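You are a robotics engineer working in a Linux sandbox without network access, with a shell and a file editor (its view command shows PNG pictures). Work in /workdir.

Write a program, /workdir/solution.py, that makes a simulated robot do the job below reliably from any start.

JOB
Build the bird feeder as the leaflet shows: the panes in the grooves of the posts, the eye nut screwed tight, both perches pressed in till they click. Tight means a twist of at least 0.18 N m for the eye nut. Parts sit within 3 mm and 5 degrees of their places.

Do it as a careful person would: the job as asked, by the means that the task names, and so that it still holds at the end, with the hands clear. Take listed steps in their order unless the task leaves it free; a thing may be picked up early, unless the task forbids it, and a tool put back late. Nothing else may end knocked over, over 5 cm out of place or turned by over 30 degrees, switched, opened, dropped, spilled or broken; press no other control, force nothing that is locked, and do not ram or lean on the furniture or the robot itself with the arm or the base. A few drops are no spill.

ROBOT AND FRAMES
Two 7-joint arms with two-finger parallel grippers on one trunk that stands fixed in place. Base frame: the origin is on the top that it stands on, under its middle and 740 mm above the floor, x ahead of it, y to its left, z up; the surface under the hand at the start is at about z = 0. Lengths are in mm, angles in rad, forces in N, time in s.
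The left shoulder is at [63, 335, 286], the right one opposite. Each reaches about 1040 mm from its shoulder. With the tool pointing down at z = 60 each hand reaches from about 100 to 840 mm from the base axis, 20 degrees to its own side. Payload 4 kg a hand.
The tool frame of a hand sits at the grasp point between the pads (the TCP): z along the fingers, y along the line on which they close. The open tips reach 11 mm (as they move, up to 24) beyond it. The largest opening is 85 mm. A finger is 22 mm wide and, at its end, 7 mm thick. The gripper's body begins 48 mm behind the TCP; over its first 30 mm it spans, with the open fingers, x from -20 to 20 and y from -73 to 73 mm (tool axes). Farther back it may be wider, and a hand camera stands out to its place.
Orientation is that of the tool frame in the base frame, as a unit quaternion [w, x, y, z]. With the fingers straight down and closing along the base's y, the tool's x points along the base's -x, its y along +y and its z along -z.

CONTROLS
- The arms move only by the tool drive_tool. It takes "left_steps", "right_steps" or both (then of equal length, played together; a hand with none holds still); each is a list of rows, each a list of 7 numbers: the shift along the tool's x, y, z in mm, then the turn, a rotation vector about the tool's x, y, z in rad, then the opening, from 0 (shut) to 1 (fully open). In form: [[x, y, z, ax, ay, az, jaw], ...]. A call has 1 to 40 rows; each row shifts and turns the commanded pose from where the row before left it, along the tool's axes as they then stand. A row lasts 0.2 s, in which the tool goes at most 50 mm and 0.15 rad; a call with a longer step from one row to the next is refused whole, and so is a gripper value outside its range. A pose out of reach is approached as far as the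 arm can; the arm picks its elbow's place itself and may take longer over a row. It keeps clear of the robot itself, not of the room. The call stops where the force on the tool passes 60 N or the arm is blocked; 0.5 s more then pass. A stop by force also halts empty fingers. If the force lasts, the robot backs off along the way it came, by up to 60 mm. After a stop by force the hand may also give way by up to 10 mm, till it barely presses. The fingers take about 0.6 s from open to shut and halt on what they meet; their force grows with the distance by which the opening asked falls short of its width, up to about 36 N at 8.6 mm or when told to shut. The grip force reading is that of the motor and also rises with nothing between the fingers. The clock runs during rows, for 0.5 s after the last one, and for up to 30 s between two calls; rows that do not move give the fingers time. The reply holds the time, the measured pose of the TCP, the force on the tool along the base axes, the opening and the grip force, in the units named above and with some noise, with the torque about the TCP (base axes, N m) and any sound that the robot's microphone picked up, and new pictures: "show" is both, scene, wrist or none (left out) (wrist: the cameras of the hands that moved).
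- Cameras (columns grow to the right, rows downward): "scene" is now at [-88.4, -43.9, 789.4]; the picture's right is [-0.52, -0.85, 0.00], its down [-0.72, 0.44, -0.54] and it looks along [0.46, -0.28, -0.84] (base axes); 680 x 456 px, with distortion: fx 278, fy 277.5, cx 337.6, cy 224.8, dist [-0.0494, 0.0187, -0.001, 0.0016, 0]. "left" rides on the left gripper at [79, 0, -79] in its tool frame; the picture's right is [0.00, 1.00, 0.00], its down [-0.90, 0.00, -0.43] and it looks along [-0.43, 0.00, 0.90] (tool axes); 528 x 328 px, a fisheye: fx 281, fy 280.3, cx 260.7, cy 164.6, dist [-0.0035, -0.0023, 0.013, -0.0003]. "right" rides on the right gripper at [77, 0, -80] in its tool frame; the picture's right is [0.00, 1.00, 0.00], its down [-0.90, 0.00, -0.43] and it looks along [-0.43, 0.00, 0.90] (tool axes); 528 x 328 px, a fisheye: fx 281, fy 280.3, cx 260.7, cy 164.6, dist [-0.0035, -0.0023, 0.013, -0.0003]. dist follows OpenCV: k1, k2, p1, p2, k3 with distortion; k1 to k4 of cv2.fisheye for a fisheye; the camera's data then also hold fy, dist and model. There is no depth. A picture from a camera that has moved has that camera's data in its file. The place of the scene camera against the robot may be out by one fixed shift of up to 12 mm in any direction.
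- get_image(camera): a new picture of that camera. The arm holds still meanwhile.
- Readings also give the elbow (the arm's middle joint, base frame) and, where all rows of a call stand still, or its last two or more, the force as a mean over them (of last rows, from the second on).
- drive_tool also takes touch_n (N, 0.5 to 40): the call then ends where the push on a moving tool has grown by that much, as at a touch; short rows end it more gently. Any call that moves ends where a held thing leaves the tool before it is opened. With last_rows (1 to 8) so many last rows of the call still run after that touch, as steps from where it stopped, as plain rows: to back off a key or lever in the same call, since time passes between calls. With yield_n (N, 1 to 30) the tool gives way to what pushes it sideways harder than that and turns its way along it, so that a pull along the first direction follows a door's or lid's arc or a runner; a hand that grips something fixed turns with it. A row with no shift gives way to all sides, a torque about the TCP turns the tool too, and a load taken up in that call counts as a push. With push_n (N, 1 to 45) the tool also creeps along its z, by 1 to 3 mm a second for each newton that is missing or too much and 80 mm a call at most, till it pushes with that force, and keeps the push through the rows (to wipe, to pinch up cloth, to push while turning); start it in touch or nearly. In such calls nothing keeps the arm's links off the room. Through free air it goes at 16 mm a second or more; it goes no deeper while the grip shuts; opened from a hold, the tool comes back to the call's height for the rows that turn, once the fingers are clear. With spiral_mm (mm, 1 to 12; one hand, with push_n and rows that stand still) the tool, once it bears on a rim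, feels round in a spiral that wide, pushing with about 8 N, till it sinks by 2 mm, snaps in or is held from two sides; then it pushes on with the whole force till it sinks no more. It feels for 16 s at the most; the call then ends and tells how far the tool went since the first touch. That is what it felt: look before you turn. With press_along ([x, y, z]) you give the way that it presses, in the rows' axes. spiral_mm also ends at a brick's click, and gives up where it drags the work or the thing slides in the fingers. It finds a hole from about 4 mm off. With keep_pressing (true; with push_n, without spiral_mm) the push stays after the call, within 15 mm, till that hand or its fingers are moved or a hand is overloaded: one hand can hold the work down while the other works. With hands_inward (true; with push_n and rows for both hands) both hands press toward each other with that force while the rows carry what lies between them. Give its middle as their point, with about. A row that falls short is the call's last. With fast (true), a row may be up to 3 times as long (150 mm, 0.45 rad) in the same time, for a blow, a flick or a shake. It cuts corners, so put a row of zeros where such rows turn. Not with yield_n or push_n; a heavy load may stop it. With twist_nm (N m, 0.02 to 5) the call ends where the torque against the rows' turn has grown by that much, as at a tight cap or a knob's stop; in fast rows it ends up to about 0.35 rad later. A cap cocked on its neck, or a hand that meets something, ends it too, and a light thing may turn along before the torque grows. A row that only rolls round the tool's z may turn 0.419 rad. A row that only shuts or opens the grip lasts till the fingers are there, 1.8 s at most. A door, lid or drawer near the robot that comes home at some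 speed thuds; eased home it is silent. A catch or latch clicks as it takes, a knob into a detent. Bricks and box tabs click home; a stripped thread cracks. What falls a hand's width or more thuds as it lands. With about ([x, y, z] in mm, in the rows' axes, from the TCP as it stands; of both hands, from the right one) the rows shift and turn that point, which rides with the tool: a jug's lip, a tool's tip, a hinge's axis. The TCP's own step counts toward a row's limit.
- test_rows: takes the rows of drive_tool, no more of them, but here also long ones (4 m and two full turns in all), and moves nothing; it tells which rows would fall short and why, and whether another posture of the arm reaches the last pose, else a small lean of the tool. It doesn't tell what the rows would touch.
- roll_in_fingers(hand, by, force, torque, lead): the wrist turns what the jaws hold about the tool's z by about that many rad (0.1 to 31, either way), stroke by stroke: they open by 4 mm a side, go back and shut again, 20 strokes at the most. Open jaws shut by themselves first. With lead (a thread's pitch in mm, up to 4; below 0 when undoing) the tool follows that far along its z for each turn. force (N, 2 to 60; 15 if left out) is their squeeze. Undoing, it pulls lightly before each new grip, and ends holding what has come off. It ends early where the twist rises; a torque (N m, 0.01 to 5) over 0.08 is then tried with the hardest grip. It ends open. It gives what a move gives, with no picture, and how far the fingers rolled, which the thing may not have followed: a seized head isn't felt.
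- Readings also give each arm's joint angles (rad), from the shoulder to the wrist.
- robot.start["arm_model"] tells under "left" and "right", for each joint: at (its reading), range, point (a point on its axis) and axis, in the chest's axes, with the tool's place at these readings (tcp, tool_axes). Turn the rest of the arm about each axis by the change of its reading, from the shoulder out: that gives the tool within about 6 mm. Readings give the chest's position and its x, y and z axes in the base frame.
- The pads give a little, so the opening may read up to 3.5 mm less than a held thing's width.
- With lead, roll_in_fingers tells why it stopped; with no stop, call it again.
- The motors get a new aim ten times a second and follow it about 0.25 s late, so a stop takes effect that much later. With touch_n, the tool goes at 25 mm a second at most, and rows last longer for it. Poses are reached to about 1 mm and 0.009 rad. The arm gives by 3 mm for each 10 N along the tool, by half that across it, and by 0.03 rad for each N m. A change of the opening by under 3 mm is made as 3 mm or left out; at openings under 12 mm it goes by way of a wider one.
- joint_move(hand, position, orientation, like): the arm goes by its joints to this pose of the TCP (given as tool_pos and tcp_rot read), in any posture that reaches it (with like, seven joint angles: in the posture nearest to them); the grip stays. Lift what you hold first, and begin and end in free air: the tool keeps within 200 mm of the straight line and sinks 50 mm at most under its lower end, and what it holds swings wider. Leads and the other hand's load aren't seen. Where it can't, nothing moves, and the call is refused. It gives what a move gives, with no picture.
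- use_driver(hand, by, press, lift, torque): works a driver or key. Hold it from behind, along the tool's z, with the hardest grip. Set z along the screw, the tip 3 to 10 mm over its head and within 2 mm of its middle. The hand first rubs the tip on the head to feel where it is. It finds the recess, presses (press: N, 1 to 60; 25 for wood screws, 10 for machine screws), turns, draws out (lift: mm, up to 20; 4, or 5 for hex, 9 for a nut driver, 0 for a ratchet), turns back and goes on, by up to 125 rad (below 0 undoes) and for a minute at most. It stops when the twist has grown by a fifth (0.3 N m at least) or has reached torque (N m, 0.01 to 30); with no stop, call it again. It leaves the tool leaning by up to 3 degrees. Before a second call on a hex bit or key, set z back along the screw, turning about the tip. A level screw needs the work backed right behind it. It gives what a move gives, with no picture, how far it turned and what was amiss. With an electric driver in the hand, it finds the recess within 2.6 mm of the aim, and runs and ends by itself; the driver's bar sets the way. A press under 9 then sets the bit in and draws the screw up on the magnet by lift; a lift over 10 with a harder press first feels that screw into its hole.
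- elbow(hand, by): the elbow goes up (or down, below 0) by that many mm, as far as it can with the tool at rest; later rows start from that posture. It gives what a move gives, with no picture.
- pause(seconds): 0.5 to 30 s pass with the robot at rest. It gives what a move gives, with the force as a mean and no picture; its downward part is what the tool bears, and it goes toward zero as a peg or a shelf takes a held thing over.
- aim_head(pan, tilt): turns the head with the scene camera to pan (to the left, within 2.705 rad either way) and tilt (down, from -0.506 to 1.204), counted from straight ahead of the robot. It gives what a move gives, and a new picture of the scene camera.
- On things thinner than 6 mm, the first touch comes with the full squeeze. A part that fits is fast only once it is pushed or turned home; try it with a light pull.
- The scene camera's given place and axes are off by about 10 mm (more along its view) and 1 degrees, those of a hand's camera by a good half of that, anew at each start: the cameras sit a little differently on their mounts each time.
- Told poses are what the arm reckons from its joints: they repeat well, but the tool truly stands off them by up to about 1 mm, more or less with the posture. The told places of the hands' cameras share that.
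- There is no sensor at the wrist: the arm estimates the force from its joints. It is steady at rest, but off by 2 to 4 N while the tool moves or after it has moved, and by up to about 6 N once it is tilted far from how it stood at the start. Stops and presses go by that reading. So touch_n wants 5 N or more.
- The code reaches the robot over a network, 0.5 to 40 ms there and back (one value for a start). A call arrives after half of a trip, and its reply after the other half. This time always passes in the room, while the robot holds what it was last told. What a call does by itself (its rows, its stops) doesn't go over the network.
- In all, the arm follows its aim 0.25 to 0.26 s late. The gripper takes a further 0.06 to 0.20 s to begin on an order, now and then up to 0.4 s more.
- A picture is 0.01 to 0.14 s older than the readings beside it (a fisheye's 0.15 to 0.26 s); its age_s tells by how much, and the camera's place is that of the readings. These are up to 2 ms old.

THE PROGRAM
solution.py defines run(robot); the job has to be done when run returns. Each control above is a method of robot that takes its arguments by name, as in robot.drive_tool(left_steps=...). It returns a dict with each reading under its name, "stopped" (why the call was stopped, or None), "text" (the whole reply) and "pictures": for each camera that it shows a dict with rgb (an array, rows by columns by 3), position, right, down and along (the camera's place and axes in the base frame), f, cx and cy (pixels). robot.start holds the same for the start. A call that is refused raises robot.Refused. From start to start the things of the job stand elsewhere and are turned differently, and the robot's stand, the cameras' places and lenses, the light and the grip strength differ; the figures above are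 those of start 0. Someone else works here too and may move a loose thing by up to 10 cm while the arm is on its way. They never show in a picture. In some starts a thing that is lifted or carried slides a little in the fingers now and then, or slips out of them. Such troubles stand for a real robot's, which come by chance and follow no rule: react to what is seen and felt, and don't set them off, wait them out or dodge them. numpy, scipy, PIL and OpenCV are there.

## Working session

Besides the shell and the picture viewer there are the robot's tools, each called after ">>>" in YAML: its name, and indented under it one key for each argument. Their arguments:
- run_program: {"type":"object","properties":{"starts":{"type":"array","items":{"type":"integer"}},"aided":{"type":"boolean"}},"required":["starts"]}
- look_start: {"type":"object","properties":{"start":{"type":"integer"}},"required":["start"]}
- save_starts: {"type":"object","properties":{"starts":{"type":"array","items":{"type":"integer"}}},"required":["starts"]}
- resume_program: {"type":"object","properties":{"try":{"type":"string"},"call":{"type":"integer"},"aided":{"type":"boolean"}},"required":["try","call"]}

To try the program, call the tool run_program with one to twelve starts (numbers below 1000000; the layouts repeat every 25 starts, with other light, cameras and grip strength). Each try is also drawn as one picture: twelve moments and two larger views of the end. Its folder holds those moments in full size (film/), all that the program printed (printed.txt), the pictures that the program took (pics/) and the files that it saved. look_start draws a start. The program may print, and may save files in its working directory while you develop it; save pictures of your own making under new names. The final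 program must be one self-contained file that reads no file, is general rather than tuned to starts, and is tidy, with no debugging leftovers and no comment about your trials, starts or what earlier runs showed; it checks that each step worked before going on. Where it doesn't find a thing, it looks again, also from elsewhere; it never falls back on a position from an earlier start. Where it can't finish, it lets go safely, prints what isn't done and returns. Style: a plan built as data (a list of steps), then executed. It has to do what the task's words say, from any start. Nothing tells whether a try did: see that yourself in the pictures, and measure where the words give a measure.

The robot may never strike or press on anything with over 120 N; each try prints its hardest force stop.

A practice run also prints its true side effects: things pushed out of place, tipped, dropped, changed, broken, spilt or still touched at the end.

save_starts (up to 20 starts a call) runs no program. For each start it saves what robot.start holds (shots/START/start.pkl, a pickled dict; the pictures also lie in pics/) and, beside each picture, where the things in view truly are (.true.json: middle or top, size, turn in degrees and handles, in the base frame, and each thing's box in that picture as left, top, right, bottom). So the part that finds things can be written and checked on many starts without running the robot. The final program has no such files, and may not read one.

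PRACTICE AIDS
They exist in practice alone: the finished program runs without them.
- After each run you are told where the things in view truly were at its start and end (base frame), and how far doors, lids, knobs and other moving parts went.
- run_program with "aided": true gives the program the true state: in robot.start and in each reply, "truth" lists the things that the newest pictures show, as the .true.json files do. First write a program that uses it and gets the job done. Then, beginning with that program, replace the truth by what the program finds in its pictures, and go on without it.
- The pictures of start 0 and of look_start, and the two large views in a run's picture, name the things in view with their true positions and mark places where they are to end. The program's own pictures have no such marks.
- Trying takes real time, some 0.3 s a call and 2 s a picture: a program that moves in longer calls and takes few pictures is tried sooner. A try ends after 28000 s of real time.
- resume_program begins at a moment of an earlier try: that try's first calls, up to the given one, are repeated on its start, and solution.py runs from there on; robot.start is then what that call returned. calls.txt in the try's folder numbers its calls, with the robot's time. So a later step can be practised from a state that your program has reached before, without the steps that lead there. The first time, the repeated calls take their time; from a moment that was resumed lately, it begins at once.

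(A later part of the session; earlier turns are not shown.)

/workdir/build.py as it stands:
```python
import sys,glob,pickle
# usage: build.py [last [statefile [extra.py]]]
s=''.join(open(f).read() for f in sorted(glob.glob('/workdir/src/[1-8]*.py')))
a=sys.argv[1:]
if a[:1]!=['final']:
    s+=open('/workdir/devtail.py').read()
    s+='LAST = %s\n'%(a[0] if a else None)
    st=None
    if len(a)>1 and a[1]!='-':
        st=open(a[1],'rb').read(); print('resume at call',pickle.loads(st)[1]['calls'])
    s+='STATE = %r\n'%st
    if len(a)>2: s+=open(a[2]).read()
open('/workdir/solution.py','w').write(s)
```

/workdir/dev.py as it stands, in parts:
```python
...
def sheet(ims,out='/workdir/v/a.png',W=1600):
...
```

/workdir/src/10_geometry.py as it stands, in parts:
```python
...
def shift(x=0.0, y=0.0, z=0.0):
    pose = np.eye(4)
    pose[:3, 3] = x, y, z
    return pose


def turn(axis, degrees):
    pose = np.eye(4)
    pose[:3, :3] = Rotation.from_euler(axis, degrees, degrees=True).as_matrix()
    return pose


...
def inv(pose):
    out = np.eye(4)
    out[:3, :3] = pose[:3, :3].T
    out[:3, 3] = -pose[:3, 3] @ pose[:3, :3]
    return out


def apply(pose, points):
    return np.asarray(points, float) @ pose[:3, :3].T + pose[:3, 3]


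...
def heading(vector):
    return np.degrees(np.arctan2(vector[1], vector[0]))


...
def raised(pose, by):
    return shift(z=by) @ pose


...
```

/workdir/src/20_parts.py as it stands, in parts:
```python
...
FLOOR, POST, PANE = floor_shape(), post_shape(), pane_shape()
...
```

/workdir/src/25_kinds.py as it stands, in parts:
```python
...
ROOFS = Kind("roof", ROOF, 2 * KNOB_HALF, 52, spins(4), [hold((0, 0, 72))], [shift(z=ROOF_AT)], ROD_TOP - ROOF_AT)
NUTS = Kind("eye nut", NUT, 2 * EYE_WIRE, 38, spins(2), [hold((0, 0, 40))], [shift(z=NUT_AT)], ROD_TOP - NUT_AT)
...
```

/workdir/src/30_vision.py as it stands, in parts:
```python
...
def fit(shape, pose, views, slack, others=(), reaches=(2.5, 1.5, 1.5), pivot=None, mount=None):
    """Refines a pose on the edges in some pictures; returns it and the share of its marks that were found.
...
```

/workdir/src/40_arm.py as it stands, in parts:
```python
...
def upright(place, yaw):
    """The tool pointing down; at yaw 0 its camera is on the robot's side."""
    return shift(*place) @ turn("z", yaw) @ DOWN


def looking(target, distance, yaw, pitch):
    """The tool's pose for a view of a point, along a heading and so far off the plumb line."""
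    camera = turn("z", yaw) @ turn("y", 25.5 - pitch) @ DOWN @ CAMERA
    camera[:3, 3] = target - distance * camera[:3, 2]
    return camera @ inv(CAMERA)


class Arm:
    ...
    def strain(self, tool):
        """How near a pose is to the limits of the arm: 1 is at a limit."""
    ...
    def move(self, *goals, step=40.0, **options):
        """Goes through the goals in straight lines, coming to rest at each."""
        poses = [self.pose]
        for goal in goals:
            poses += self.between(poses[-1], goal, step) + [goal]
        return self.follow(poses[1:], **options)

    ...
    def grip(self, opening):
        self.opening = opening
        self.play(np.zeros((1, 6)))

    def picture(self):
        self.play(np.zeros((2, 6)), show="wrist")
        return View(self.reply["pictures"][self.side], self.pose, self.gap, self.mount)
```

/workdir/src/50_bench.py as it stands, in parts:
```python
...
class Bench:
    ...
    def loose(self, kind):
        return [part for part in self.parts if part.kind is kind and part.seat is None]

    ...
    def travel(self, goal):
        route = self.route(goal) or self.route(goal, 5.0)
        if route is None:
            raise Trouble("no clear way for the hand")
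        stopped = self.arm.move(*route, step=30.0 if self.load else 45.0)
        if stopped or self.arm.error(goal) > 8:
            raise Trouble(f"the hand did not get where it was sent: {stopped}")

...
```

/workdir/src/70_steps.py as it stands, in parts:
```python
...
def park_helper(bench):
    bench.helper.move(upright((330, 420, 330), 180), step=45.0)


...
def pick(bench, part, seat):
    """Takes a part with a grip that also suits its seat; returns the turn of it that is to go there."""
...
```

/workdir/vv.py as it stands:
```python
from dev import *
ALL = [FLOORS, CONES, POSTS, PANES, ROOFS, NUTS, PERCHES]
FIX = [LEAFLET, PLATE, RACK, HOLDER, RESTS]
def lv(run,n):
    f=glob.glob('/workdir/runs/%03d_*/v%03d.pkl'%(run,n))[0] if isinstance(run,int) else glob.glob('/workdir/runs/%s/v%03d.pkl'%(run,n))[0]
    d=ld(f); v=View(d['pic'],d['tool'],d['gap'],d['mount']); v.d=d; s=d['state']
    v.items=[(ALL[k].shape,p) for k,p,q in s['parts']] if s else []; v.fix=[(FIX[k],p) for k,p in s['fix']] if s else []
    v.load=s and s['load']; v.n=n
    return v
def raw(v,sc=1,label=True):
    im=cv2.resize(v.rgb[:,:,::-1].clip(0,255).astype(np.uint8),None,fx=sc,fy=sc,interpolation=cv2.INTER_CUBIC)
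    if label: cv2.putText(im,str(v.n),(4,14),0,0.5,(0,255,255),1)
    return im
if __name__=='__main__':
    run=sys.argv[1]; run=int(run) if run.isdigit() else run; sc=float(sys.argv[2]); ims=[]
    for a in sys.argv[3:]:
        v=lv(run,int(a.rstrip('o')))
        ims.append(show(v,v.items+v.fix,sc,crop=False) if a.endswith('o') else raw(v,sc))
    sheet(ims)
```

>>> run_program:
  starts: [1,2,3]
  aided: true

```text
start 1: the program ran to its end; ended at 185 s after 107 calls; force stops 0; side effects: none; picture: runs/010_start1/film.png
truly, at the start (base frame, mm): bird feeder floor middle [543.0, -229.0, 101.0], turned 95.0 degrees; seed cone middle [637.0, -48.0, 28.0], turned 87.0 degrees; grooved post middle [635.0, -613.0, 76.0], turned 90.0 degrees; feeder pane middle [432.0, -453.0, 58.0], turned 90.0 degrees; grooved post middle [635.0, -548.0, 76.0], turned 90.0 degrees; feeder pane middle [432.0, -577.0, 58.0], turned 90.0 degrees; grooved post middle [635.0, -483.0, 76.0], turned 180.0 degrees; feeder pane middle [532.0, -453.0, 58.0], turned 90.0 degrees; grooved post middle [635.0, -418.0, 76.0], turned 0.0 degrees; feeder pane middle [532.0, -577.0, 58.0], turned 90.0 degrees; feeder roof middle [480.0, 90.0, 42.0], turned 87.0 degrees; eye nut middle [502.0, -51.0, 27.0], turned 87.0 degrees; round perch middle [610.0, 88.0, 21.0], turned 87.0 degrees; round perch middle [660.0, 85.0, 21.0], turned 87.0 degrees; leaflet middle [255.0, -225.0, 133.0], turned 89.0 degrees; cream parts board middle [537.0, 47.0, 11.0], turned 87.0 degrees
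truly, at the end (base frame, mm): bird feeder floor middle [542.0, -229.0, 101.0], turned 95.0 degrees; seed cone middle [543.0, -229.0, 38.0], turned 110.0 degrees; grooved post middle [555.0, -361.0, 28.0], turned 15.0 degrees; feeder pane middle [432.0, -453.0, 58.0], turned 90.0 degrees; grooved post middle [584.0, -179.0, 68.0], turned -175.0 degrees; feeder pane middle [432.0, -577.0, 58.0], turned 90.0 degrees; grooved post middle [592.0, -271.0, 68.0], turned 95.0 degrees; feeder pane middle [532.0, -453.0, 58.0], turned 90.0 degrees; grooved post middle [500.0, -279.0, 68.0], turned 6.0 degrees; feeder pane middle [532.0, -577.0, 58.0], turned 90.0 degrees; feeder roof middle [480.0, 90.0, 42.0], turned 87.0 degrees; eye nut middle [502.0, -51.0, 27.0], turned 87.0 degrees; round perch middle [610.0, 88.0, 21.0], turned 87.0 degrees; round perch middle [660.0, 85.0, 21.0], turned 87.0 degrees; cream parts board middle [537.0, 47.0, 11.0], turned 87.0 degrees; cream parts board middle [530.0, -515.0, 13.0], turned 90.0 degrees
ntered False [-0.01  0.09 10.82] [ 1.6 -0.8  2.9]
   seated True [ 0.08 -0.09 -0.18] [1.6 1.2 2.5]
   fit post v[23] share 0.92 moved [-0.55  0.26  0.21] [-0.11  1.02  0.73] -> [ 592.24 -272.58    2.26] [-0.1  1.1 95.3]
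   built post [ 45.74 -46.55   2.21] [-0.1  1.  90.7]
STEP 7 build_in post 2 after call 75 t 137.0 cpu 4
   grip 11.567936647003263 [  0.   0. 123.] [180.   0. 180.] [ 635.  -548.   132.5] [180.   0. -90.] [ 585.11 -180.17  124.94] [179.9  -0.    4.6]
   fit post v[24] share 0.92 moved [-0.45  0.16 -0.24] [-0.11  0.69  0.44] -> [ 634.84 -548.45    9.26] [-0.1  0.7 90.4]
   fit post v[25] share 0.94 moved [-1.3  -0.21  0.71] [ 0.04  0.55 -0.02] -> [ 635.06 -549.74    9.99] [-0.1  1.2 90.4]
   fit post v[26] share 0.81 moved [ 1.4  -0.01  0.24] [ 0.01 -0.73  0.04] -> [ 635.16 -548.53   44.4 ] [-0.1  0.5 90.5]
   fit post v[27] share 0.77 moved [-0.93 -0.2   0.01] [-0.24 -0.31  0.13] -> [ 585.6  -180.16   29.19] [  -0.3   -0.3 -175.5]
   fit floor v[27] share 0.97 moved [0.16 0.94 0.29] [-0.02  0.03  0.24] -> [ 543.03 -228.87    0.28] [-0.1  0.   4.8]
   fit post v[28] share 0.77 moved [-0.06 -0.2   0.28] [-0.06 -0.05  0.13] -> [ 585.19 -179.1    27.99] [  -0.1   -0.1 -174.9]
   fit floor v[28] share 0.94 moved [ 0.07 -0.21 -0.16] [0.   0.03 0.06] -> [ 543.11 -229.08    0.12] [-0.1  0.   4.9]
   left 29
   at entry [ 0.24  0.1  19.1 ]
   entered False [-0.67  0.33 10.09] [0.8 0.3 0.5]
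   seated True [-0.38  0.41  1.59] [ 0.6 -0.3  2.2]
   fit post v[30] share 0.95 moved [0.69 0.56 1.51] [-0.09 -0.06  0.9 ] -> [ 584.41 -179.95    3.52] [  -0.    -0.1 -174.2]
   built post [45.31 45.44  3.51] [  -0.1   -0.1 -179.1]
STEP 8 build_in post 3 after call 98 t 169.8 cpu 5
   grip 10.64173261666491 [  0.   0. 123.] [180.   0.  -0.] [ 635.  -613.   132.5] [180.   0.  90.] [ 493.46 -186.94  125.08] [180.   -0.1 -85.1]
   fit post v[31] share 0.98 moved [-1.47 -0.1  -0.38] [0.16 0.4  0.27] -> [ 635.1  -614.47    9.12] [ 0.2  0.4 90.3]
   fit post v[32] share 0.98 moved [-0.23 -0.24  0.39] [ 0.25 -0.15 -0.05] -> [ 635.34 -614.59    9.51] [ 0.4  0.3 90.2]
   fit post v[33] share 0.88 moved [ 0.69 -0.14  0.65] [-0.03  0.03 -0.34] -> [ 635.48 -613.5    44.75] [ 0.4  0.3 89.9]
      [106 t184] heard: thud | stopped in row 12 (right hand): the held thing left the tool; the commanded pose is now the measured one
TROUBLE the hand did not get where it was sent: stopped in row 12 (right hand): the held thing left the tool; the commanded pose is now the measured one

start 2: the program ran to its end; ended at 479 s after 254 calls; force stops 0; side effects: none; picture: runs/010_start2/film.png
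truly, at the start (base frame, mm): bird feeder floor middle [512.0, -213.0, 101.0], turned 89.0 degrees; seed cone middle [639.0, -38.0, 28.0], turned 91.0 degrees; grooved post middle [621.0, -611.0, 76.0], turned 88.0 degrees; feeder pane middle [423.0, -445.0, 58.0], turned 88.0 degrees; grooved post middle [623.0, -546.0, 76.0], turned 88.0 degrees; feeder pane middle [419.0, -569.0, 58.0], turned 88.0 degrees; grooved post middle [625.0, -481.0, 76.0], turned 178.0 degrees; feeder pane middle [523.0, -448.0, 58.0], turned 88.0 degrees; grooved post middle [627.0, -416.0, 76.0], turned -2.0 degrees; feeder pane middle [519.0, -572.0, 58.0], turned 88.0 degrees; feeder roof middle [472.0, 89.0, 42.0], turned 91.0 degrees; eye nut middle [504.0, -50.0, 27.0], turned 91.0 degrees; round perch middle [603.0, 96.0, 21.0], turned 91.0 degrees; round perch middle [653.0, 97.0, 21.0], turned 91.0 degrees; cream parts board middle [533.0, 50.0, 11.0], turned 91.0 degrees; leaflet middle [244.0, -234.0, 133.0], turned 90.0 degrees
truly, at the end (base frame, mm): bird feeder floor middle [511.0, -213.0, 101.0], turned 89.0 degrees; seed cone middle [512.0, -213.0, 38.0], turned 118.0 degrees; grooved post middle [465.0, -163.0, 68.0], turned -91.0 degrees; feeder pane middle [557.0, -213.0, 80.0], turned -91.0 degrees; grooved post middle [558.0, -165.0, 68.0], turned 179.0 degrees; feeder pane middle [464.0, -212.0, 80.0], turned -88.0 degrees; grooved post middle [557.0, -262.0, 68.0], turned 89.0 degrees; feeder pane middle [511.0, -262.0, 80.0], turned -180.0 degrees; grooved post middle [465.0, -261.0, 68.0], turned -1.0 degrees; feeder pane middle [492.0, -96.0, 22.0], turned 81.0 degrees; feeder roof middle [511.0, -212.0, 167.0], turned 89.0 degrees; eye nut middle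 [504.0, -50.0, 27.0], turned 91.0 degrees; round perch middle [603.0, 96.0, 21.0], turned 91.0 degrees; round perch middle [653.0, 97.0, 21.0], turned 91.0 degrees; cream parts board middle [533.0, 50.0, 11.0], turned 91.0 degrees; leaflet middle [244.0, -234.0, 133.0], turned 90.0 degrees
   0. 180.] [ 421.37 -591.1   117.92] [177.   0. -92.] [ 466.04 -191.17  138.03] [-180.    -0.2   89.5]
   fit pane v[58] share 0.89 moved [-2.3  -1.41 -0.21] [-0.51  0.54  0.33] -> [ 417.7  -571.25    7.79] [ 2.5  0.5 88.4]
   fit pane v[59] share 0.90 moved [ 0.28  0.44 -0.41] [-0.05 -0.34  0.02] -> [ 417.26 -570.97    7.4 ] [ 2.4  0.2 88.4]
   fit pane v[60] share 0.88 moved [2.75 0.44 0.46] [ 0.17 -1.29  0.14] -> [ 417.32 -568.01   42.37] [ 2.6 -1.1 88.4]
   fit pane v[61] share 0.71 moved [-2.11  0.08 -0.69] [ 0.19  0.71 -0.41] -> [ 465.73 -209.8   142.98] [  0.4   1.  -91. ]
   fit floor v[61] share 0.98 moved [-0.71  0.73  0.18] [-0.04  0.06 -0.1 ] -> [ 511.07 -212.44    0.13] [ 0.1  0.1 -0.6]
   left 62
   at entry [  0.14  -0.27 107.83]
   entered True [  0.04   1.06 104.14] [-0.7 -0.5  1.5]
      [226 t430] heard: thud
   spiral [ -1.53   1.16 103.54]
   slid True [ -2.89   1.19 103.41] [ 0.6 -0.3  0.1]
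   seated True [ -1.13  -0.66 102.99] [-0.8 -1.  -0.5]
   fit pane v[64] share 1.00 moved [ 0.03 -0.72  0.41] [-0.19 -0.    2.19] -> [ 464.4  -212.03   28.61] [ -0.3   0.1 -88.4]
   built pane [-46.72  -0.03  28.41] [ -0.2  -0.  -87.8]
STEP 13 park_helper after call 231 t 435.9 cpu 9
STEP 14 build_in roof 0 after call 232 t 440.6 cpu 9
   grip 11.996633136059636 [ 0.  0. 72.] [180.   0. 180.] [472.  89.  80.] [180.   0.   1.] [ 511.39 -212.86  197.12] [-179.9    0.1   -0.6]
   fit roof v[65] share 0.92 moved [-0.8   0.16  0.27] [-0.05  0.09  0.06] -> [472.8   88.85   8.27] [  -0.     0.1 -178.9]
   fit roof v[66] share 0.94 moved [0.35 0.35 0.15] [ 0.04 -0.    0.15] -> [472.46  88.5    8.42] [  -0.     0.1 -178.9]
   fit roof v[67] share 0.96 moved [ 0.04 -0.13 -0.26] [-0.04 -0.    0.05] -> [473.02  88.43  42.76] [  -0.     0.1 -178.9]
   fit roof v[68] share 0.94 moved [ 0.07  0.39 -0.06] [ 0.03 -0.05  0.03] -> [ 511.59 -212.76  211.49] [ -0.3  -0.1 179.3]
   fit floor v[68] share 1.00 moved [ 0.33 -0.3  -0.01] [0.   0.   0.09] -> [ 511.4  -212.74    0.11] [ 0.1  0.1 -0.5]
0.47201358876034494 [450.43 -45.2  215.12] [180.   49.5 110. ]
0.6785227660676485
   left 70
   at entry [-0.06 -0.32 78.98]
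   entered False [-0.33 -0.   70.08] [-0.3 -0.6 -0.4]
   slid False [ 0.67  0.04 10.18] [-0.7 -0.2 -1.9]
   seated True [-0.02  0.13  8.08] [-0.7 -0.3  0.7]
   fit roof v[72] share 0.89 moved [ 0.4  -0.28  8.23] [0.16 0.08 0.17] -> [ 511.22 -212.74  133.35] [  0.   -0.  179.7]
   built roof [ -0.4    0.28 133.23] [   0.2    0.1 -179.8]
END after call 254

start 3: the program ran to its end; ended at 37 s after 14 calls; force stops 0; side effects: none; picture: runs/010_start3/film.png
truly, at the start (base frame, mm): bird feeder floor middle [510.0, -196.0, 101.0], turned 95.0 degrees; seed cone middle [626.0, -39.0, 28.0], turned 82.0 degrees; grooved post middle [624.0, -606.0, 76.0], turned 87.0 degrees; feeder pane middle [430.0, -436.0, 58.0], turned 87.0 degrees; grooved post middle [627.0, -541.0, 76.0], turned 87.0 degrees; feeder pane middle [423.0, -560.0, 58.0], turned 87.0 degrees; grooved post middle [631.0, -476.0, 76.0], turned 177.0 degrees; feeder pane middle [530.0, -441.0, 58.0], turned 87.0 degrees; grooved post middle [634.0, -411.0, 76.0], turned -3.0 degrees; feeder pane middle [523.0, -565.0, 58.0], turned 87.0 degrees; feeder roof middle [480.0, 112.0, 42.0], turned 82.0 degrees; eye nut middle [491.0, -31.0, 27.0], turned 82.0 degrees; round perch middle [611.0, 99.0, 21.0], turned 82.0 degrees; round perch middle [660.0, 92.0, 21.0], turned 82.0 degrees; cream parts board middle [524.0, -503.0, 13.0], turned 87.0 degrees; leaflet middle [248.0, -297.0, 133.0], turned 89.0 degrees
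truly, at the end (base frame, mm): bird feeder floor middle [510.0, -196.0, 101.0], turned 95.0 degrees; seed cone middle [626.0, -39.0, 28.0], turned 82.0 degrees; grooved post middle [624.0, -606.0, 76.0], turned 87.0 degrees; feeder pane middle [430.0, -436.0, 58.0], turned 87.0 degrees; grooved post middle [627.0, -541.0, 76.0], turned 87.0 degrees; feeder pane middle [423.0, -560.0, 58.0], turned 87.0 degrees; grooved post middle [631.0, -476.0, 76.0], turned 177.0 degrees; feeder pane middle [530.0, -441.0, 58.0], turned 87.0 degrees; grooved post middle [634.0, -411.0, 76.0], turned -3.0 degrees; feeder pane middle [523.0, -565.0, 58.0], turned 87.0 degrees; feeder roof middle [480.0, 112.0, 42.0], turned 82.0 degrees; eye nut middle [491.0, -31.0, 27.0], turned 82.0 degrees; round perch middle [611.0, 99.0, 21.0], turned 82.0 degrees; round perch middle [660.0, 92.0, 21.0], turned 82.0 degrees; cream parts board middle [534.0, 64.0, 11.0], turned 82.0 degrees; leaflet middle [248.0, -297.0, 133.0], turned 89.0 degrees
STEP 0 park_helper after call 0 t None cpu 1
STEP 1 survey after call 1 t 5.3 cpu 1
STEP 2 calibrate after call 1 t 5.3 cpu 1
   fit floor v[0, 1] share 0.80 moved [ 0.04  5.24 -0.  ] [0.06 0.07 0.3 ] -> [ 509.58 -190.78   -0.  ] [0.1 0.1 5.3]
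   fit floor v[0, 1, 2, 3, 4, 5] share 0.53 moved [-0.09 -0.6   0.01] [-0.   -0.04  1.12] -> [ 509.55 -191.39    0.01] [0.1 0.  6.4]
TROUBLE the floor is not clearly seen
```

```bash
cd /workdir; ls runs; for r in runs/01[0-2]*; do echo $r; grep -E "STEP|TROUB|heard|entered|spiral|seated|built|slid" $r/printed.txt | cut -c1-130 | grep -v sank; done
```

```text
002_start1
004_start0
005_start0
006_start0
007_start0
008_start0
009_start0
010_start1
010_start2
010_start3
runs/010_start1
STEP 0 park_helper after call 0 t None cpu 0
STEP 1 survey after call 1 t 5.3 cpu 1
STEP 2 calibrate after call 1 t 5.3 cpu 1
STEP 3 build_in seed cone 0 after call 13 t 35.6 cpu 2
   entered False [ -0.69  -0.26 177.48] [-0.8 -1.1  2.4]
   slid False [-0.05 -0.62 10.58] [-1.  -0.8  2.1]
   seated True [-0.34 -0.99  0.57] [-1.  -0.5  3.4]
   built seed cone [ 1.47  0.27 17.92] [ -0.3  -0.2 105. ]
STEP 4 watch after call 33 t 72.6 cpu 3
STEP 5 build_in post 0 after call 35 t 79.1 cpu 3
   entered False [-0.26  0.37  9.74] [0.7 1.  1.5]
   seated True [-0.6   0.61 -0.16] [0.4 0.9 1.9]
   built post [-45.8  -46.18   2.96] [0.  0.1 1.8]
STEP 6 build_in post 1 after call 53 t 107.1 cpu 3
   entered False [-0.01  0.09 10.82] [ 1.6 -0.8  2.9]
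   seated True [ 0.08 -0.09 -0.18] [1.6 1.2 2.5]
   built post [ 45.74 -46.55   2.21] [-0.1  1.  90.7]
STEP 7 build_in post 2 after call 75 t 137.0 cpu 4
   entered False [-0.67  0.33 10.09] [0.8 0.3 0.5]
   seated True [-0.38  0.41  1.59] [ 0.6 -0.3  2.2]
   built post [45.31 45.44  3.51] [  -0.1   -0.1 -179.1]
STEP 8 build_in post 3 after call 98 t 169.8 cpu 5
      [106 t184] heard: thud | stopped in row 12 (right hand): the held thing left the tool; the commanded pose is now the measure
TROUBLE the hand did not get where it was sent: stopped in row 12 (right hand): the held thing left the tool; the commanded pose i
runs/010_start2
STEP 0 park_helper after call 0 t None cpu 0
STEP 1 survey after call 1 t 5.3 cpu 1
STEP 2 calibrate after call 1 t 5.3 cpu 1
STEP 3 build_in seed cone 0 after call 13 t 36.0 cpu 2
   entered False [ -0.29  -0.29 177.15] [-3.   0.4 -0.9]
   slid False [-0.06  1.23 11.04] [-1.3  1.1 -0.6]
   seated True [-0.88  0.23  0.64] [-3.2  2.1  0.9]
   built seed cone [ 0.75 -0.44 18.1 ] [ -0.2   0.3 120. ]
STEP 4 watch after call 35 t 74.5 cpu 3
STEP 5 build_in post 0 after call 37 t 81.1 cpu 3
   entered True [-0.63 -0.21 15.47] [ 0.5 -1.2  0.8]
   spiral [ 0.07 -0.14 -0.72]
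   seated True [-0.21  0.28 -0.73] [-0.4 -0.6  1.3]
   built post [-45.56 -45.28   2.18] [ 0.1 -0.6 -0.5]
STEP 6 build_in post 1 after call 61 t 130.1 cpu 3
   entered True [ 0.95 -0.49 14.79] [0.4 0.2 0.8]
   spiral [-1.8   0.11 -1.31]
   seated True [-1.62  0.39 -1.31] [-0.3 -0.9 -0.1]
   built post [ 46.2  -46.73   1.26] [-0.1  0.7 89.5]
STEP 7 build_in post 2 after call 85 t 178.8 cpu 4
   entered False [-1.29 -0.28  9.97] [-0.2 -0.3  1. ]
   seated True [-1.33 -0.22 -0.64] [ 1.5 -0.3 -0.7]
   built post [46.47 46.6   1.77] [  -0.2    0.3 -179.9]
STEP 8 build_in post 3 after call 109 t 214.7 cpu 5
   entered False [-0.22 -0.01  9.99] [ 0.5 -0.6 -0.3]
   seated True [-0.32  0.38 -0.01] [ 0.8 -1.4  0.9]
   built post [-46.14  46.51   4.82] [ -0.3  -0.3 -90.5]
STEP 9 build_in pane 0 after call 130 t 249.6 cpu 6
   entered False [ 0.01 -0.9  99.02] [ 0.  -0.7 -0.1]
   slid False [-1.08  0.05 10.93] [-0.5 -0.5  0.5]
   seated True [-0.62  0.51  4.14] [ 0.1 -0.2  0.9]
   built pane [ -0.   -46.4   26.49] [  0.1   0.  179.7]
STEP 10 build_in pane 1 after call 155 t 290.1 cpu 7
   entered False [-0.16  1.01 98.81] [ 0.6 -0.7  0. ]
   slid False [-0.18  0.48  9.97] [0.7 0.1 0. ]
   seated True [-1.26  0.58  3.32] [-0.4  0.4  0.8]
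   built pane [46.27 -0.   29.61] [ -0.3  -0.  -90.3]
STEP 11 build_in pane 2 after call 178 t 327.9 cpu 7
   entered True [ -0.33  -0.73 104.52] [-0.2 -0.3  1.4]
   spiral [ -0.28  -1.84 103.99]
   slid True [ -0.79  -2.02 104.05] [-0.2 -0.8  1.1]
   seated True [ -0.35  -1.86 104.23] [-0.4 -0.2  1.4]
   built pane [ 0.   45.88 28.35] [   0.   -0. -179.]
STEP 12 build_in pane 3 after call 204 t 382.5 cpu 8
   entered True [  0.04   1.06 104.14] [-0.7 -0.5  1.5]
      [226 t430] heard: thud
   spiral [ -1.53   1.16 103.54]
   slid True [ -2.89   1.19 103.41] [ 0.6 -0.3  0.1]
   seated True [ -1.13  -0.66 102.99] [-0.8 -1.  -0.5]
   built pane [-46.72  -0.03  28.41] [ -0.2  -0.  -87.8]
STEP 13 park_helper after call 231 t 435.9 cpu 9
STEP 14 build_in roof 0 after call 232 t 440.6 cpu 9
   entered False [-0.33 -0.   70.08] [-0.3 -0.6 -0.4]
   slid False [ 0.67  0.04 10.18] [-0.7 -0.2 -1.9]
   seated True [-0.02  0.13  8.08] [-0.7 -0.3  0.7]
   built roof [ -0.4    0.28 133.23] [   0.2    0.1 -179.8]
runs/010_start3
STEP 0 park_helper after call 0 t None cpu 1
STEP 1 survey after call 1 t 5.3 cpu 1
STEP 2 calibrate after call 1 t 5.3 cpu 1
TROUBLE the floor is not clearly seen
```

```bash
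cd /workdir && python3 - <<'E'
from vv import *
R='010_start2'
ims=[]
for n,box,sc in ((70,(130,60,400,260),3),(71,(130,60,400,260),3),(72,(170,130,350,290),3),(68,(170,130,350,290),3)):
    v=lv(R,n); x0,y0,x1,y1=box
    ims.append(raw(v,sc,False)[y0*sc:y1*sc,x0*sc:x1*sc])
sheet(ims,W=1700)
E
grep -n -A8 "STEP 11" runs/010_start2/printed.txt | cut -c1-170
```

```text
108:STEP 11 build_in pane 2 after call 178 t 327.9 cpu 7
109-   grip 5.07564331302928 [-22.   0. 110.] [180.   0. 180.] [ 521.37 -594.1   117.92] [177.   0. -92.] [ 533.63 -167.33  138.2 ] [-179.9   -0.    -0.5]
110-   fit pane v[51] share 0.91 moved [-1.56 -1.15 -0.22] [-0.67  0.15  0.39] -> [ 517.47 -573.5     7.79] [ 2.3  0.1 88.4]
111-   fit pane v[52] share 0.90 moved [-1.    0.21 -0.25] [-0.03  0.32  0.25] -> [ 517.23 -574.5     7.55] [ 2.3  0.4 88.7]
112-   fit pane v[53] share 1.00 moved [3.35 0.12 0.24] [-0.01 -1.63 -0.11] -> [ 517.49 -571.25   42.97] [ 2.3 -1.2 88.5]
113-   fit pane v[54] share 0.81 moved [-0.49 -0.17  0.02] [-0.12  0.2  -0.32] -> [ 512.64 -167.66  144.58] [ -0.3   0.3 179.4]
114-   fit floor v[54] share 0.96 moved [ 0.54 -0.29 -0.17] [0.06 0.05 0.03] -> [ 511.77 -213.17   -0.06] [ 0.2  0.  -0.5]
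115-   left 55
116-   at entry [ -0.12  -1.23 107.82]
```

View /workdir/v/a.png

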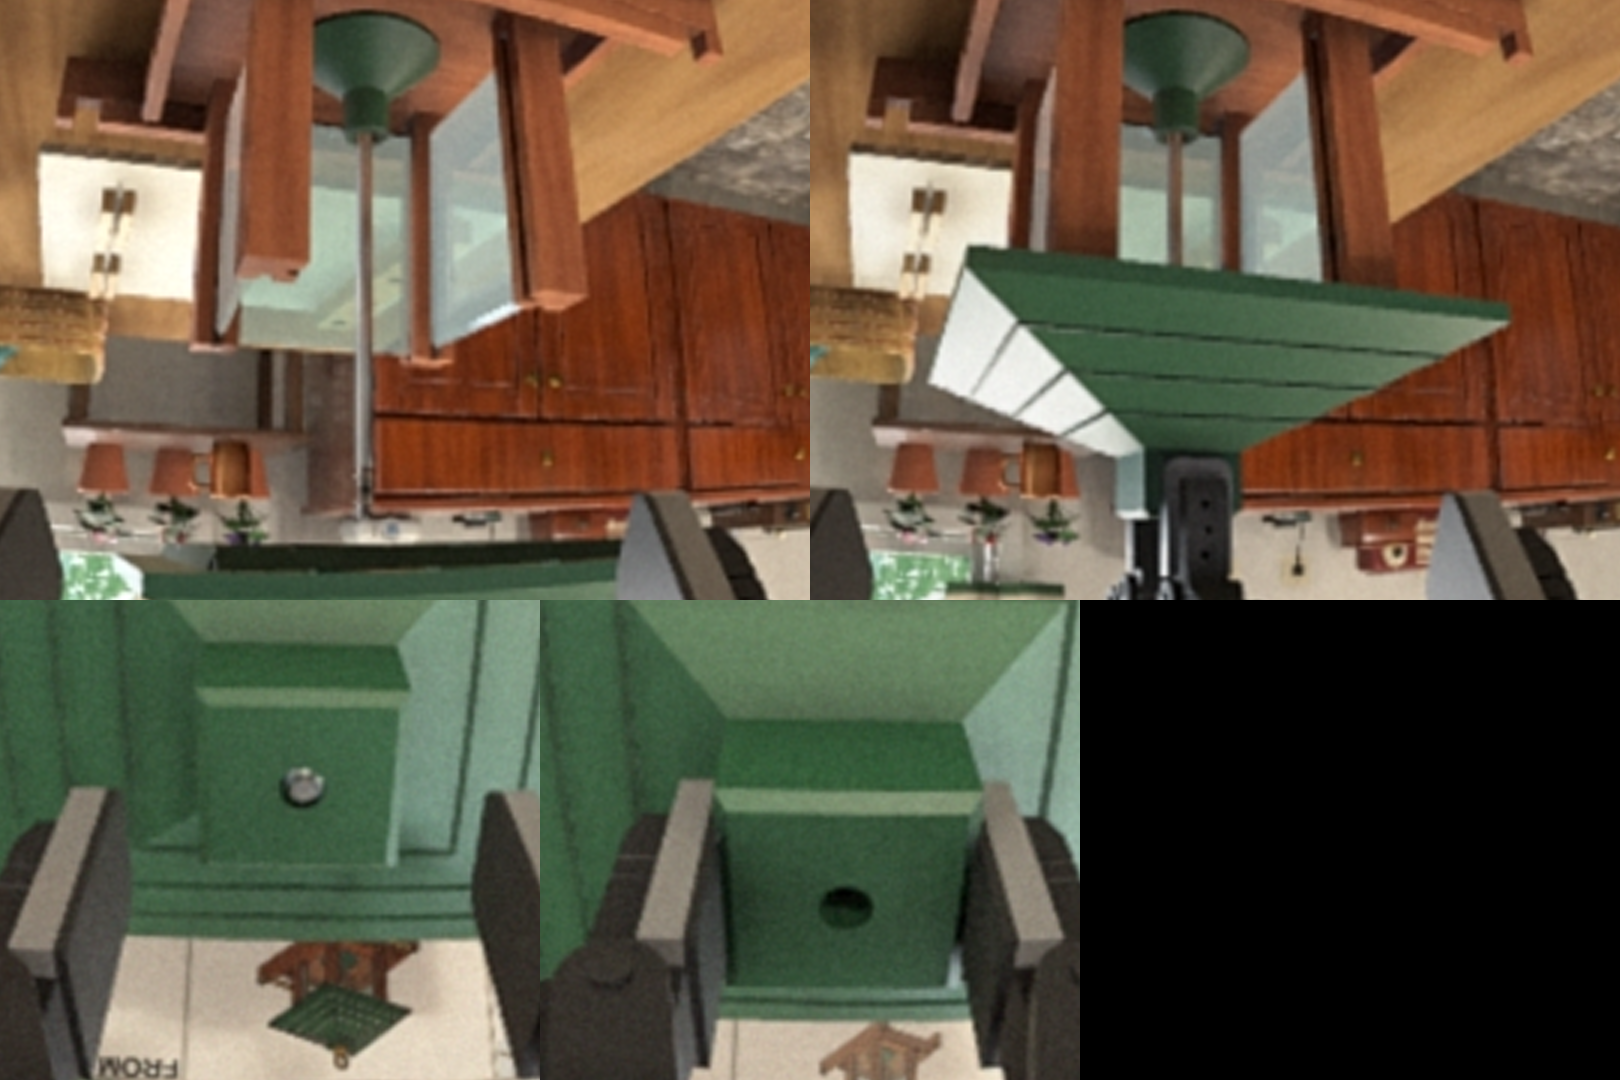

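```bash
cd /workdir && cat > x1.py <<'E'
def underside(bench, kind):
    part = bench.loose(kind)[0]; arm = bench.arm
    seat = pick(bench, part, kind.seats[0]); back = arm.pose.copy()
    yaw = heading(-arm.pose[:3, 0])
    T = shift(500, -50, 290) @ turn('x', 50) @ upright((0, 0, 0), 180)
    bench.travel(T)
    for d, yaw, p in ((250, -90, 85), (250, -70, 70)):
        L = looking(apply(T, (0, 0, 60 if kind is ROOFS else 30)), d if kind is ROOFS else d - 50, yaw, p); print(bench.helper.strain(L))
        bench.helper.move(L); bench.helper.picture()
    park_helper(bench)
    bench.travel(back); arm.move(raised(back, -34), step=8); arm.grip(kind.opening); bench.load = None; arm.move(back)
PLAN = PLAN[:14] + [(underside, ROOFS), (underside, NUTS)]
E
python3 build.py 16 runs/010_start2/s14.pkl x1.py
```

```text
resume at call 232
```

>>> resume_program:
  try: "010_start2"
  call: 232
  aided: true

```text
start 2: the program ran to its end; ended at 476 s after 20 calls; force stops 0; side effects: none; picture: runs/011_start2/film.png
truly, at the start (base frame, mm): bird feeder floor middle [512.0, -213.0, 101.0], turned 89.0 degrees; seed cone middle [639.0, -38.0, 28.0], turned 91.0 degrees; grooved post middle [621.0, -611.0, 76.0], turned 88.0 degrees; feeder pane middle [423.0, -445.0, 58.0], turned 88.0 degrees; grooved post middle [623.0, -546.0, 76.0], turned 88.0 degrees; feeder pane middle [419.0, -569.0, 58.0], turned 88.0 degrees; grooved post middle [625.0, -481.0, 76.0], turned 178.0 degrees; feeder pane middle [523.0, -448.0, 58.0], turned 88.0 degrees; grooved post middle [627.0, -416.0, 76.0], turned -2.0 degrees; feeder pane middle [519.0, -572.0, 58.0], turned 88.0 degrees; feeder roof middle [472.0, 89.0, 42.0], turned 91.0 degrees; eye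 nut middle [504.0, -50.0, 27.0], turned 91.0 degrees; round perch middle [603.0, 96.0, 21.0], turned 91.0 degrees; round perch middle [653.0, 97.0, 21.0], turned 91.0 degrees; cream parts board middle [533.0, 50.0, 11.0], turned 91.0 degrees; leaflet middle [244.0, -234.0, 133.0], turned 90.0 degrees
truly, at the end (base frame, mm): bird feeder floor middle [511.0, -213.0, 101.0], turned 89.0 degrees; seed cone middle [512.0, -213.0, 38.0], turned 118.0 degrees; grooved post middle [465.0, -163.0, 68.0], turned -91.0 degrees; feeder pane middle [557.0, -213.0, 80.0], turned -91.0 degrees; grooved post middle [558.0, -165.0, 68.0], turned 179.0 degrees; feeder pane middle [464.0, -212.0, 80.0], turned -89.0 degrees; grooved post middle [557.0, -262.0, 68.0], turned 89.0 degrees; feeder pane middle [511.0, -262.0, 80.0], turned -180.0 degrees; grooved post middle [465.0, -261.0, 68.0], turned -1.0 degrees; feeder pane middle [492.0, -96.0, 22.0], turned 81.0 degrees; feeder roof middle [473.0, 90.0, 42.0], turned 90.0 degrees; eye nut middle [504.0, -50.0, 27.0], turned 91.0 degrees; round perch middle [603.0, 96.0, 21.0], turned 91.0 degrees; round perch middle [653.0, 97.0, 21.0], turned 91.0 degrees; cream parts board middle [533.0, 50.0, 11.0], turned 91.0 degrees; scrap tray middle [280.0, 315.0, 23.0], turned 90.0 degrees
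STEP 14 underside roof after call 232 t None cpu 1
   grip 11.996633136059636 [ 0.  0. 72.] [180.   0. 180.] [472.  89.  80.] [180.   0.   1.] [ 511.39 -212.86  197.12] [-179.9    0.1   -0.6]
   fit roof v[65] share 0.93 moved [-0.74 -0.09  0.41] [-0.08  0.12  0.06] -> [472.74  89.11   8.41] [  -0.1    0.1 -178.9]
   fit roof v[66] share 0.97 moved [ 0.09  0.53 -0.06] [ 0.01 -0.01 -0.06] -> [472.55  88.77   8.35] [  -0.1    0.1 -179. ]
   fit roof v[67] share 0.96 moved [0.04 0.42 0.04] [ 0.06 -0.04  0.03] -> [472.92  88.79  43.28] [  -0.1    0.1 -179. ]
0.3065961261297193
0.49734186781093614
STEP 15 underside eye nut after call 251 t 475.3 cpu 2
TROUBLE no grip reaches the eye nut
```

```bash
cd /workdir; ls runs | tail -2; ls runs/011*/
```

```text
010_start3
011_start2
calls.txt
film
film.png
pics
printed.txt
s14.pkl
s15.pkl
solution.py
v065.pkl
v066.pkl
v067.pkl
v068.pkl
v069.pkl
v070.pkl
```

```bash
cd /workdir && python3 vv.py 11 1.5 68 69; python3 - <<'E'
import cv2,numpy as np
from vv import *
a=cv2.imread('v/a.png')
v=lv(9,39); b=raw(v,4,False)[110*4:328*4,0:270*4]
cv2.imwrite('v/a.png',np.vstack([a,np.pad(b,((0,0),(0,a.shape[1]-b.shape[1]),(0,0)))]))
E
```

```text
(no output)
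```

View /workdir/v/a.png

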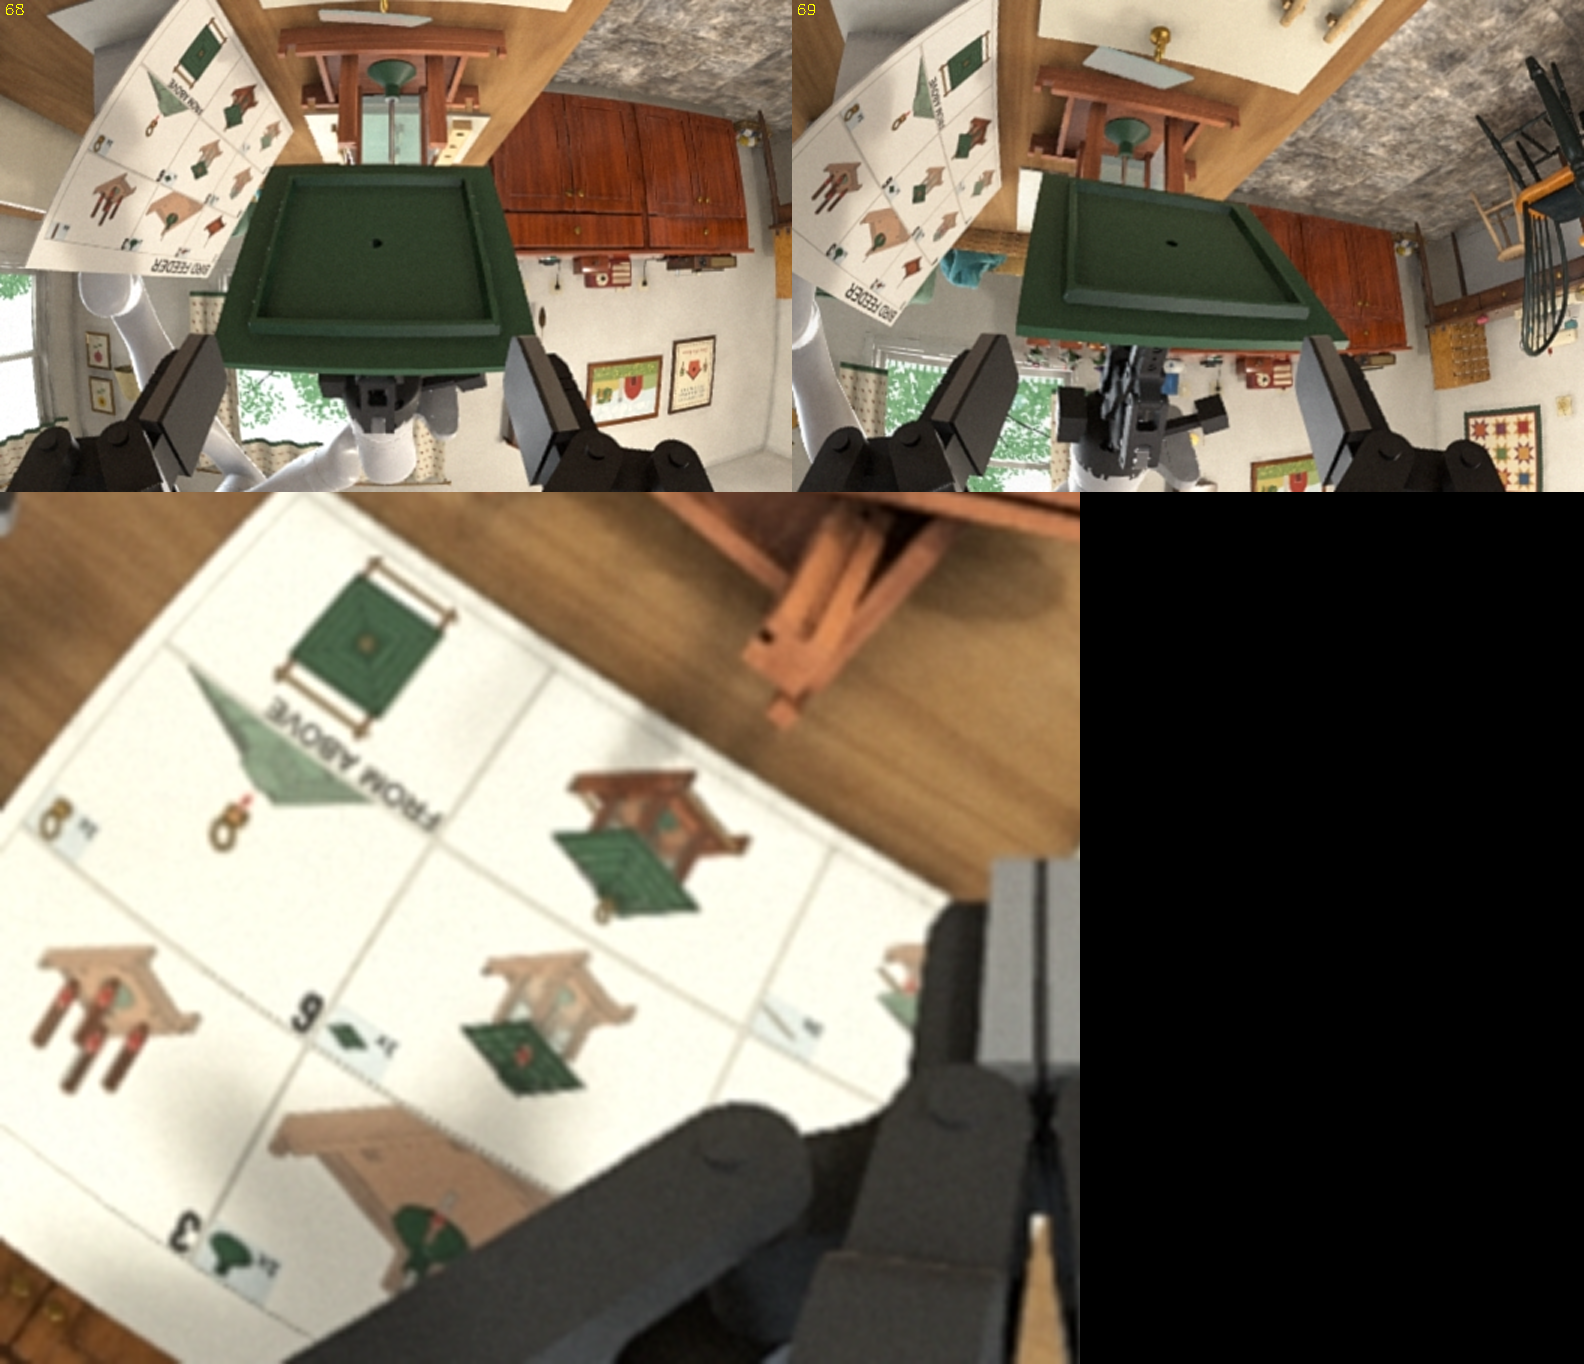

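```bash
cd /workdir && grep -E "STEP|fit (floor|pane) .* 1[34][0-9]\.|left|fit floor" runs/010_start2/printed.txt | tail -22 | cut -c1-150; python3 - <<'E'
from vv import *
R='010_start2'
ims=[]
for n in (42,44,48,50,54,57,61,64):
    v=lv(R,n)
    if v.d['side']!='right': print(n,'left'); continue
    F=v.items[0][1]; F,q=fit(FLOOR,F,[v],(2,2,.2,.1,.1,1),v.items[1:])
    out=[]
    for i,(s,p) in enumerate(v.items):
        if s is POST:
            piv=p@shift(z=16); p2,q=fit(s,p,[v],(.3,.3,.3,2,2,2),v.items[:i]+v.items[i+1:],pivot=piv)
            out.append('%s %.2f'%(apply(inv(F)@p2,(0,0,131))[:2].round(1),q))
    print(n,*out)
    ims.append(raw(v,1))
sheet(ims)
E
```

```text
   fit floor v[36] share 0.99 moved [ 0.11 -0.05  0.05] [-0.03 -0.02 -0.01] -> [ 511.72 -212.77   -0.12] [ 0.  -0.1 -0.5]
   left 37
STEP 9 build_in pane 0 after call 130 t 249.6 cpu 6
   fit pane v[42] share 0.94 moved [-0.96 -0.26  0.67] [-0.6   0.47 -0.06] -> [ 511.77 -258.26  143.83] [ -0.6   0.6 179.1]
   fit floor v[42] share 0.99 moved [-0.36  0.06  0.15] [ 0.08 -0.04  0.01] -> [ 511.36 -212.7     0.04] [ 0.1 -0.1 -0.5]
   left 43
STEP 10 build_in pane 1 after call 155 t 290.1 cpu 7
   fit pane v[48] share 0.84 moved [-7.58  0.33 -1.94] [ 0.24  3.03 -0.18] -> [ 557.74 -206.23  141.08] [  0.2   3.  -90.6]
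   fit floor v[48] share 0.95 moved [-0.11 -0.18  0.08] [-0.01  0.1  -0.02] -> [ 511.24 -212.88    0.11] [ 0.1 -0.  -0.5]
   left 49
STEP 11 build_in pane 2 after call 178 t 327.9 cpu 7
   fit pane v[54] share 0.81 moved [-0.49 -0.17  0.02] [-0.12  0.2  -0.32] -> [ 512.64 -167.66  144.58] [ -0.3   0.3 179.4]
   fit floor v[54] share 0.96 moved [ 0.54 -0.29 -0.17] [0.06 0.05 0.03] -> [ 511.77 -213.17   -0.06] [ 0.2  0.  -0.5]
   left 55
STEP 12 build_in pane 3 after call 204 t 382.5 cpu 8
   fit pane v[61] share 0.71 moved [-2.11  0.08 -0.69] [ 0.19  0.71 -0.41] -> [ 465.73 -209.8   142.98] [  0.4   1.  -91. ]
   fit floor v[61] share 0.98 moved [-0.71  0.73  0.18] [-0.04  0.06 -0.1 ] -> [ 511.07 -212.44    0.13] [ 0.1  0.1 -0.6]
   left 62
STEP 13 park_helper after call 231 t 435.9 cpu 9
STEP 14 build_in roof 0 after call 232 t 440.6 cpu 9
   fit floor v[68] share 1.00 moved [ 0.33 -0.3  -0.01] [0.   0.   0.09] -> [ 511.4  -212.74    0.11] [ 0.1  0.1 -0.5]
   left 70
42 [-44.7  44.7] 0.94 [45.8 46.5] 0.95 [ 46.3 -46.3] 1.00 [-46.3 -45.7] 0.92
44 [-44.1  44.2] 0.91 [46.  46.2] 0.99 [ 46.2 -46.4] 0.88 [-46.3 -45.9] 0.91
48 [-44.4  46.7] 0.81 [46.3 46.3] 0.83 [ 46.2 -44.3] 0.78 [-45.8 -45.9] 0.90
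50 [-44.  47.] 0.87 [46.3 51.8] 0.91 [ 46.2 -48.6] 0.99 [-47.6 -48.6] 0.87
54 [-46.3  47.2] 0.69 [45.6 52.2] 0.93 [ 45.6 -47.8] 0.95 [-46.1 -45.4] 0.84
57 [-51.2  46.3] 0.98 [52.3 52.7] 0.49 [ 48.8 -46.9] 0.90 [-46.6 -45.5] 0.92
61 [-52.8  43.5] 0.62 [53.2 50.5] 0.91 [ 50.4 -47. ] 0.71 [-40.8 -46. ] 0.50
64 [-46.3  53.6] 0.97 [46.8 50.9] 0.92 [ 46.9 -51.6] 0.76 [-45.7 -53.4] 0.98
```

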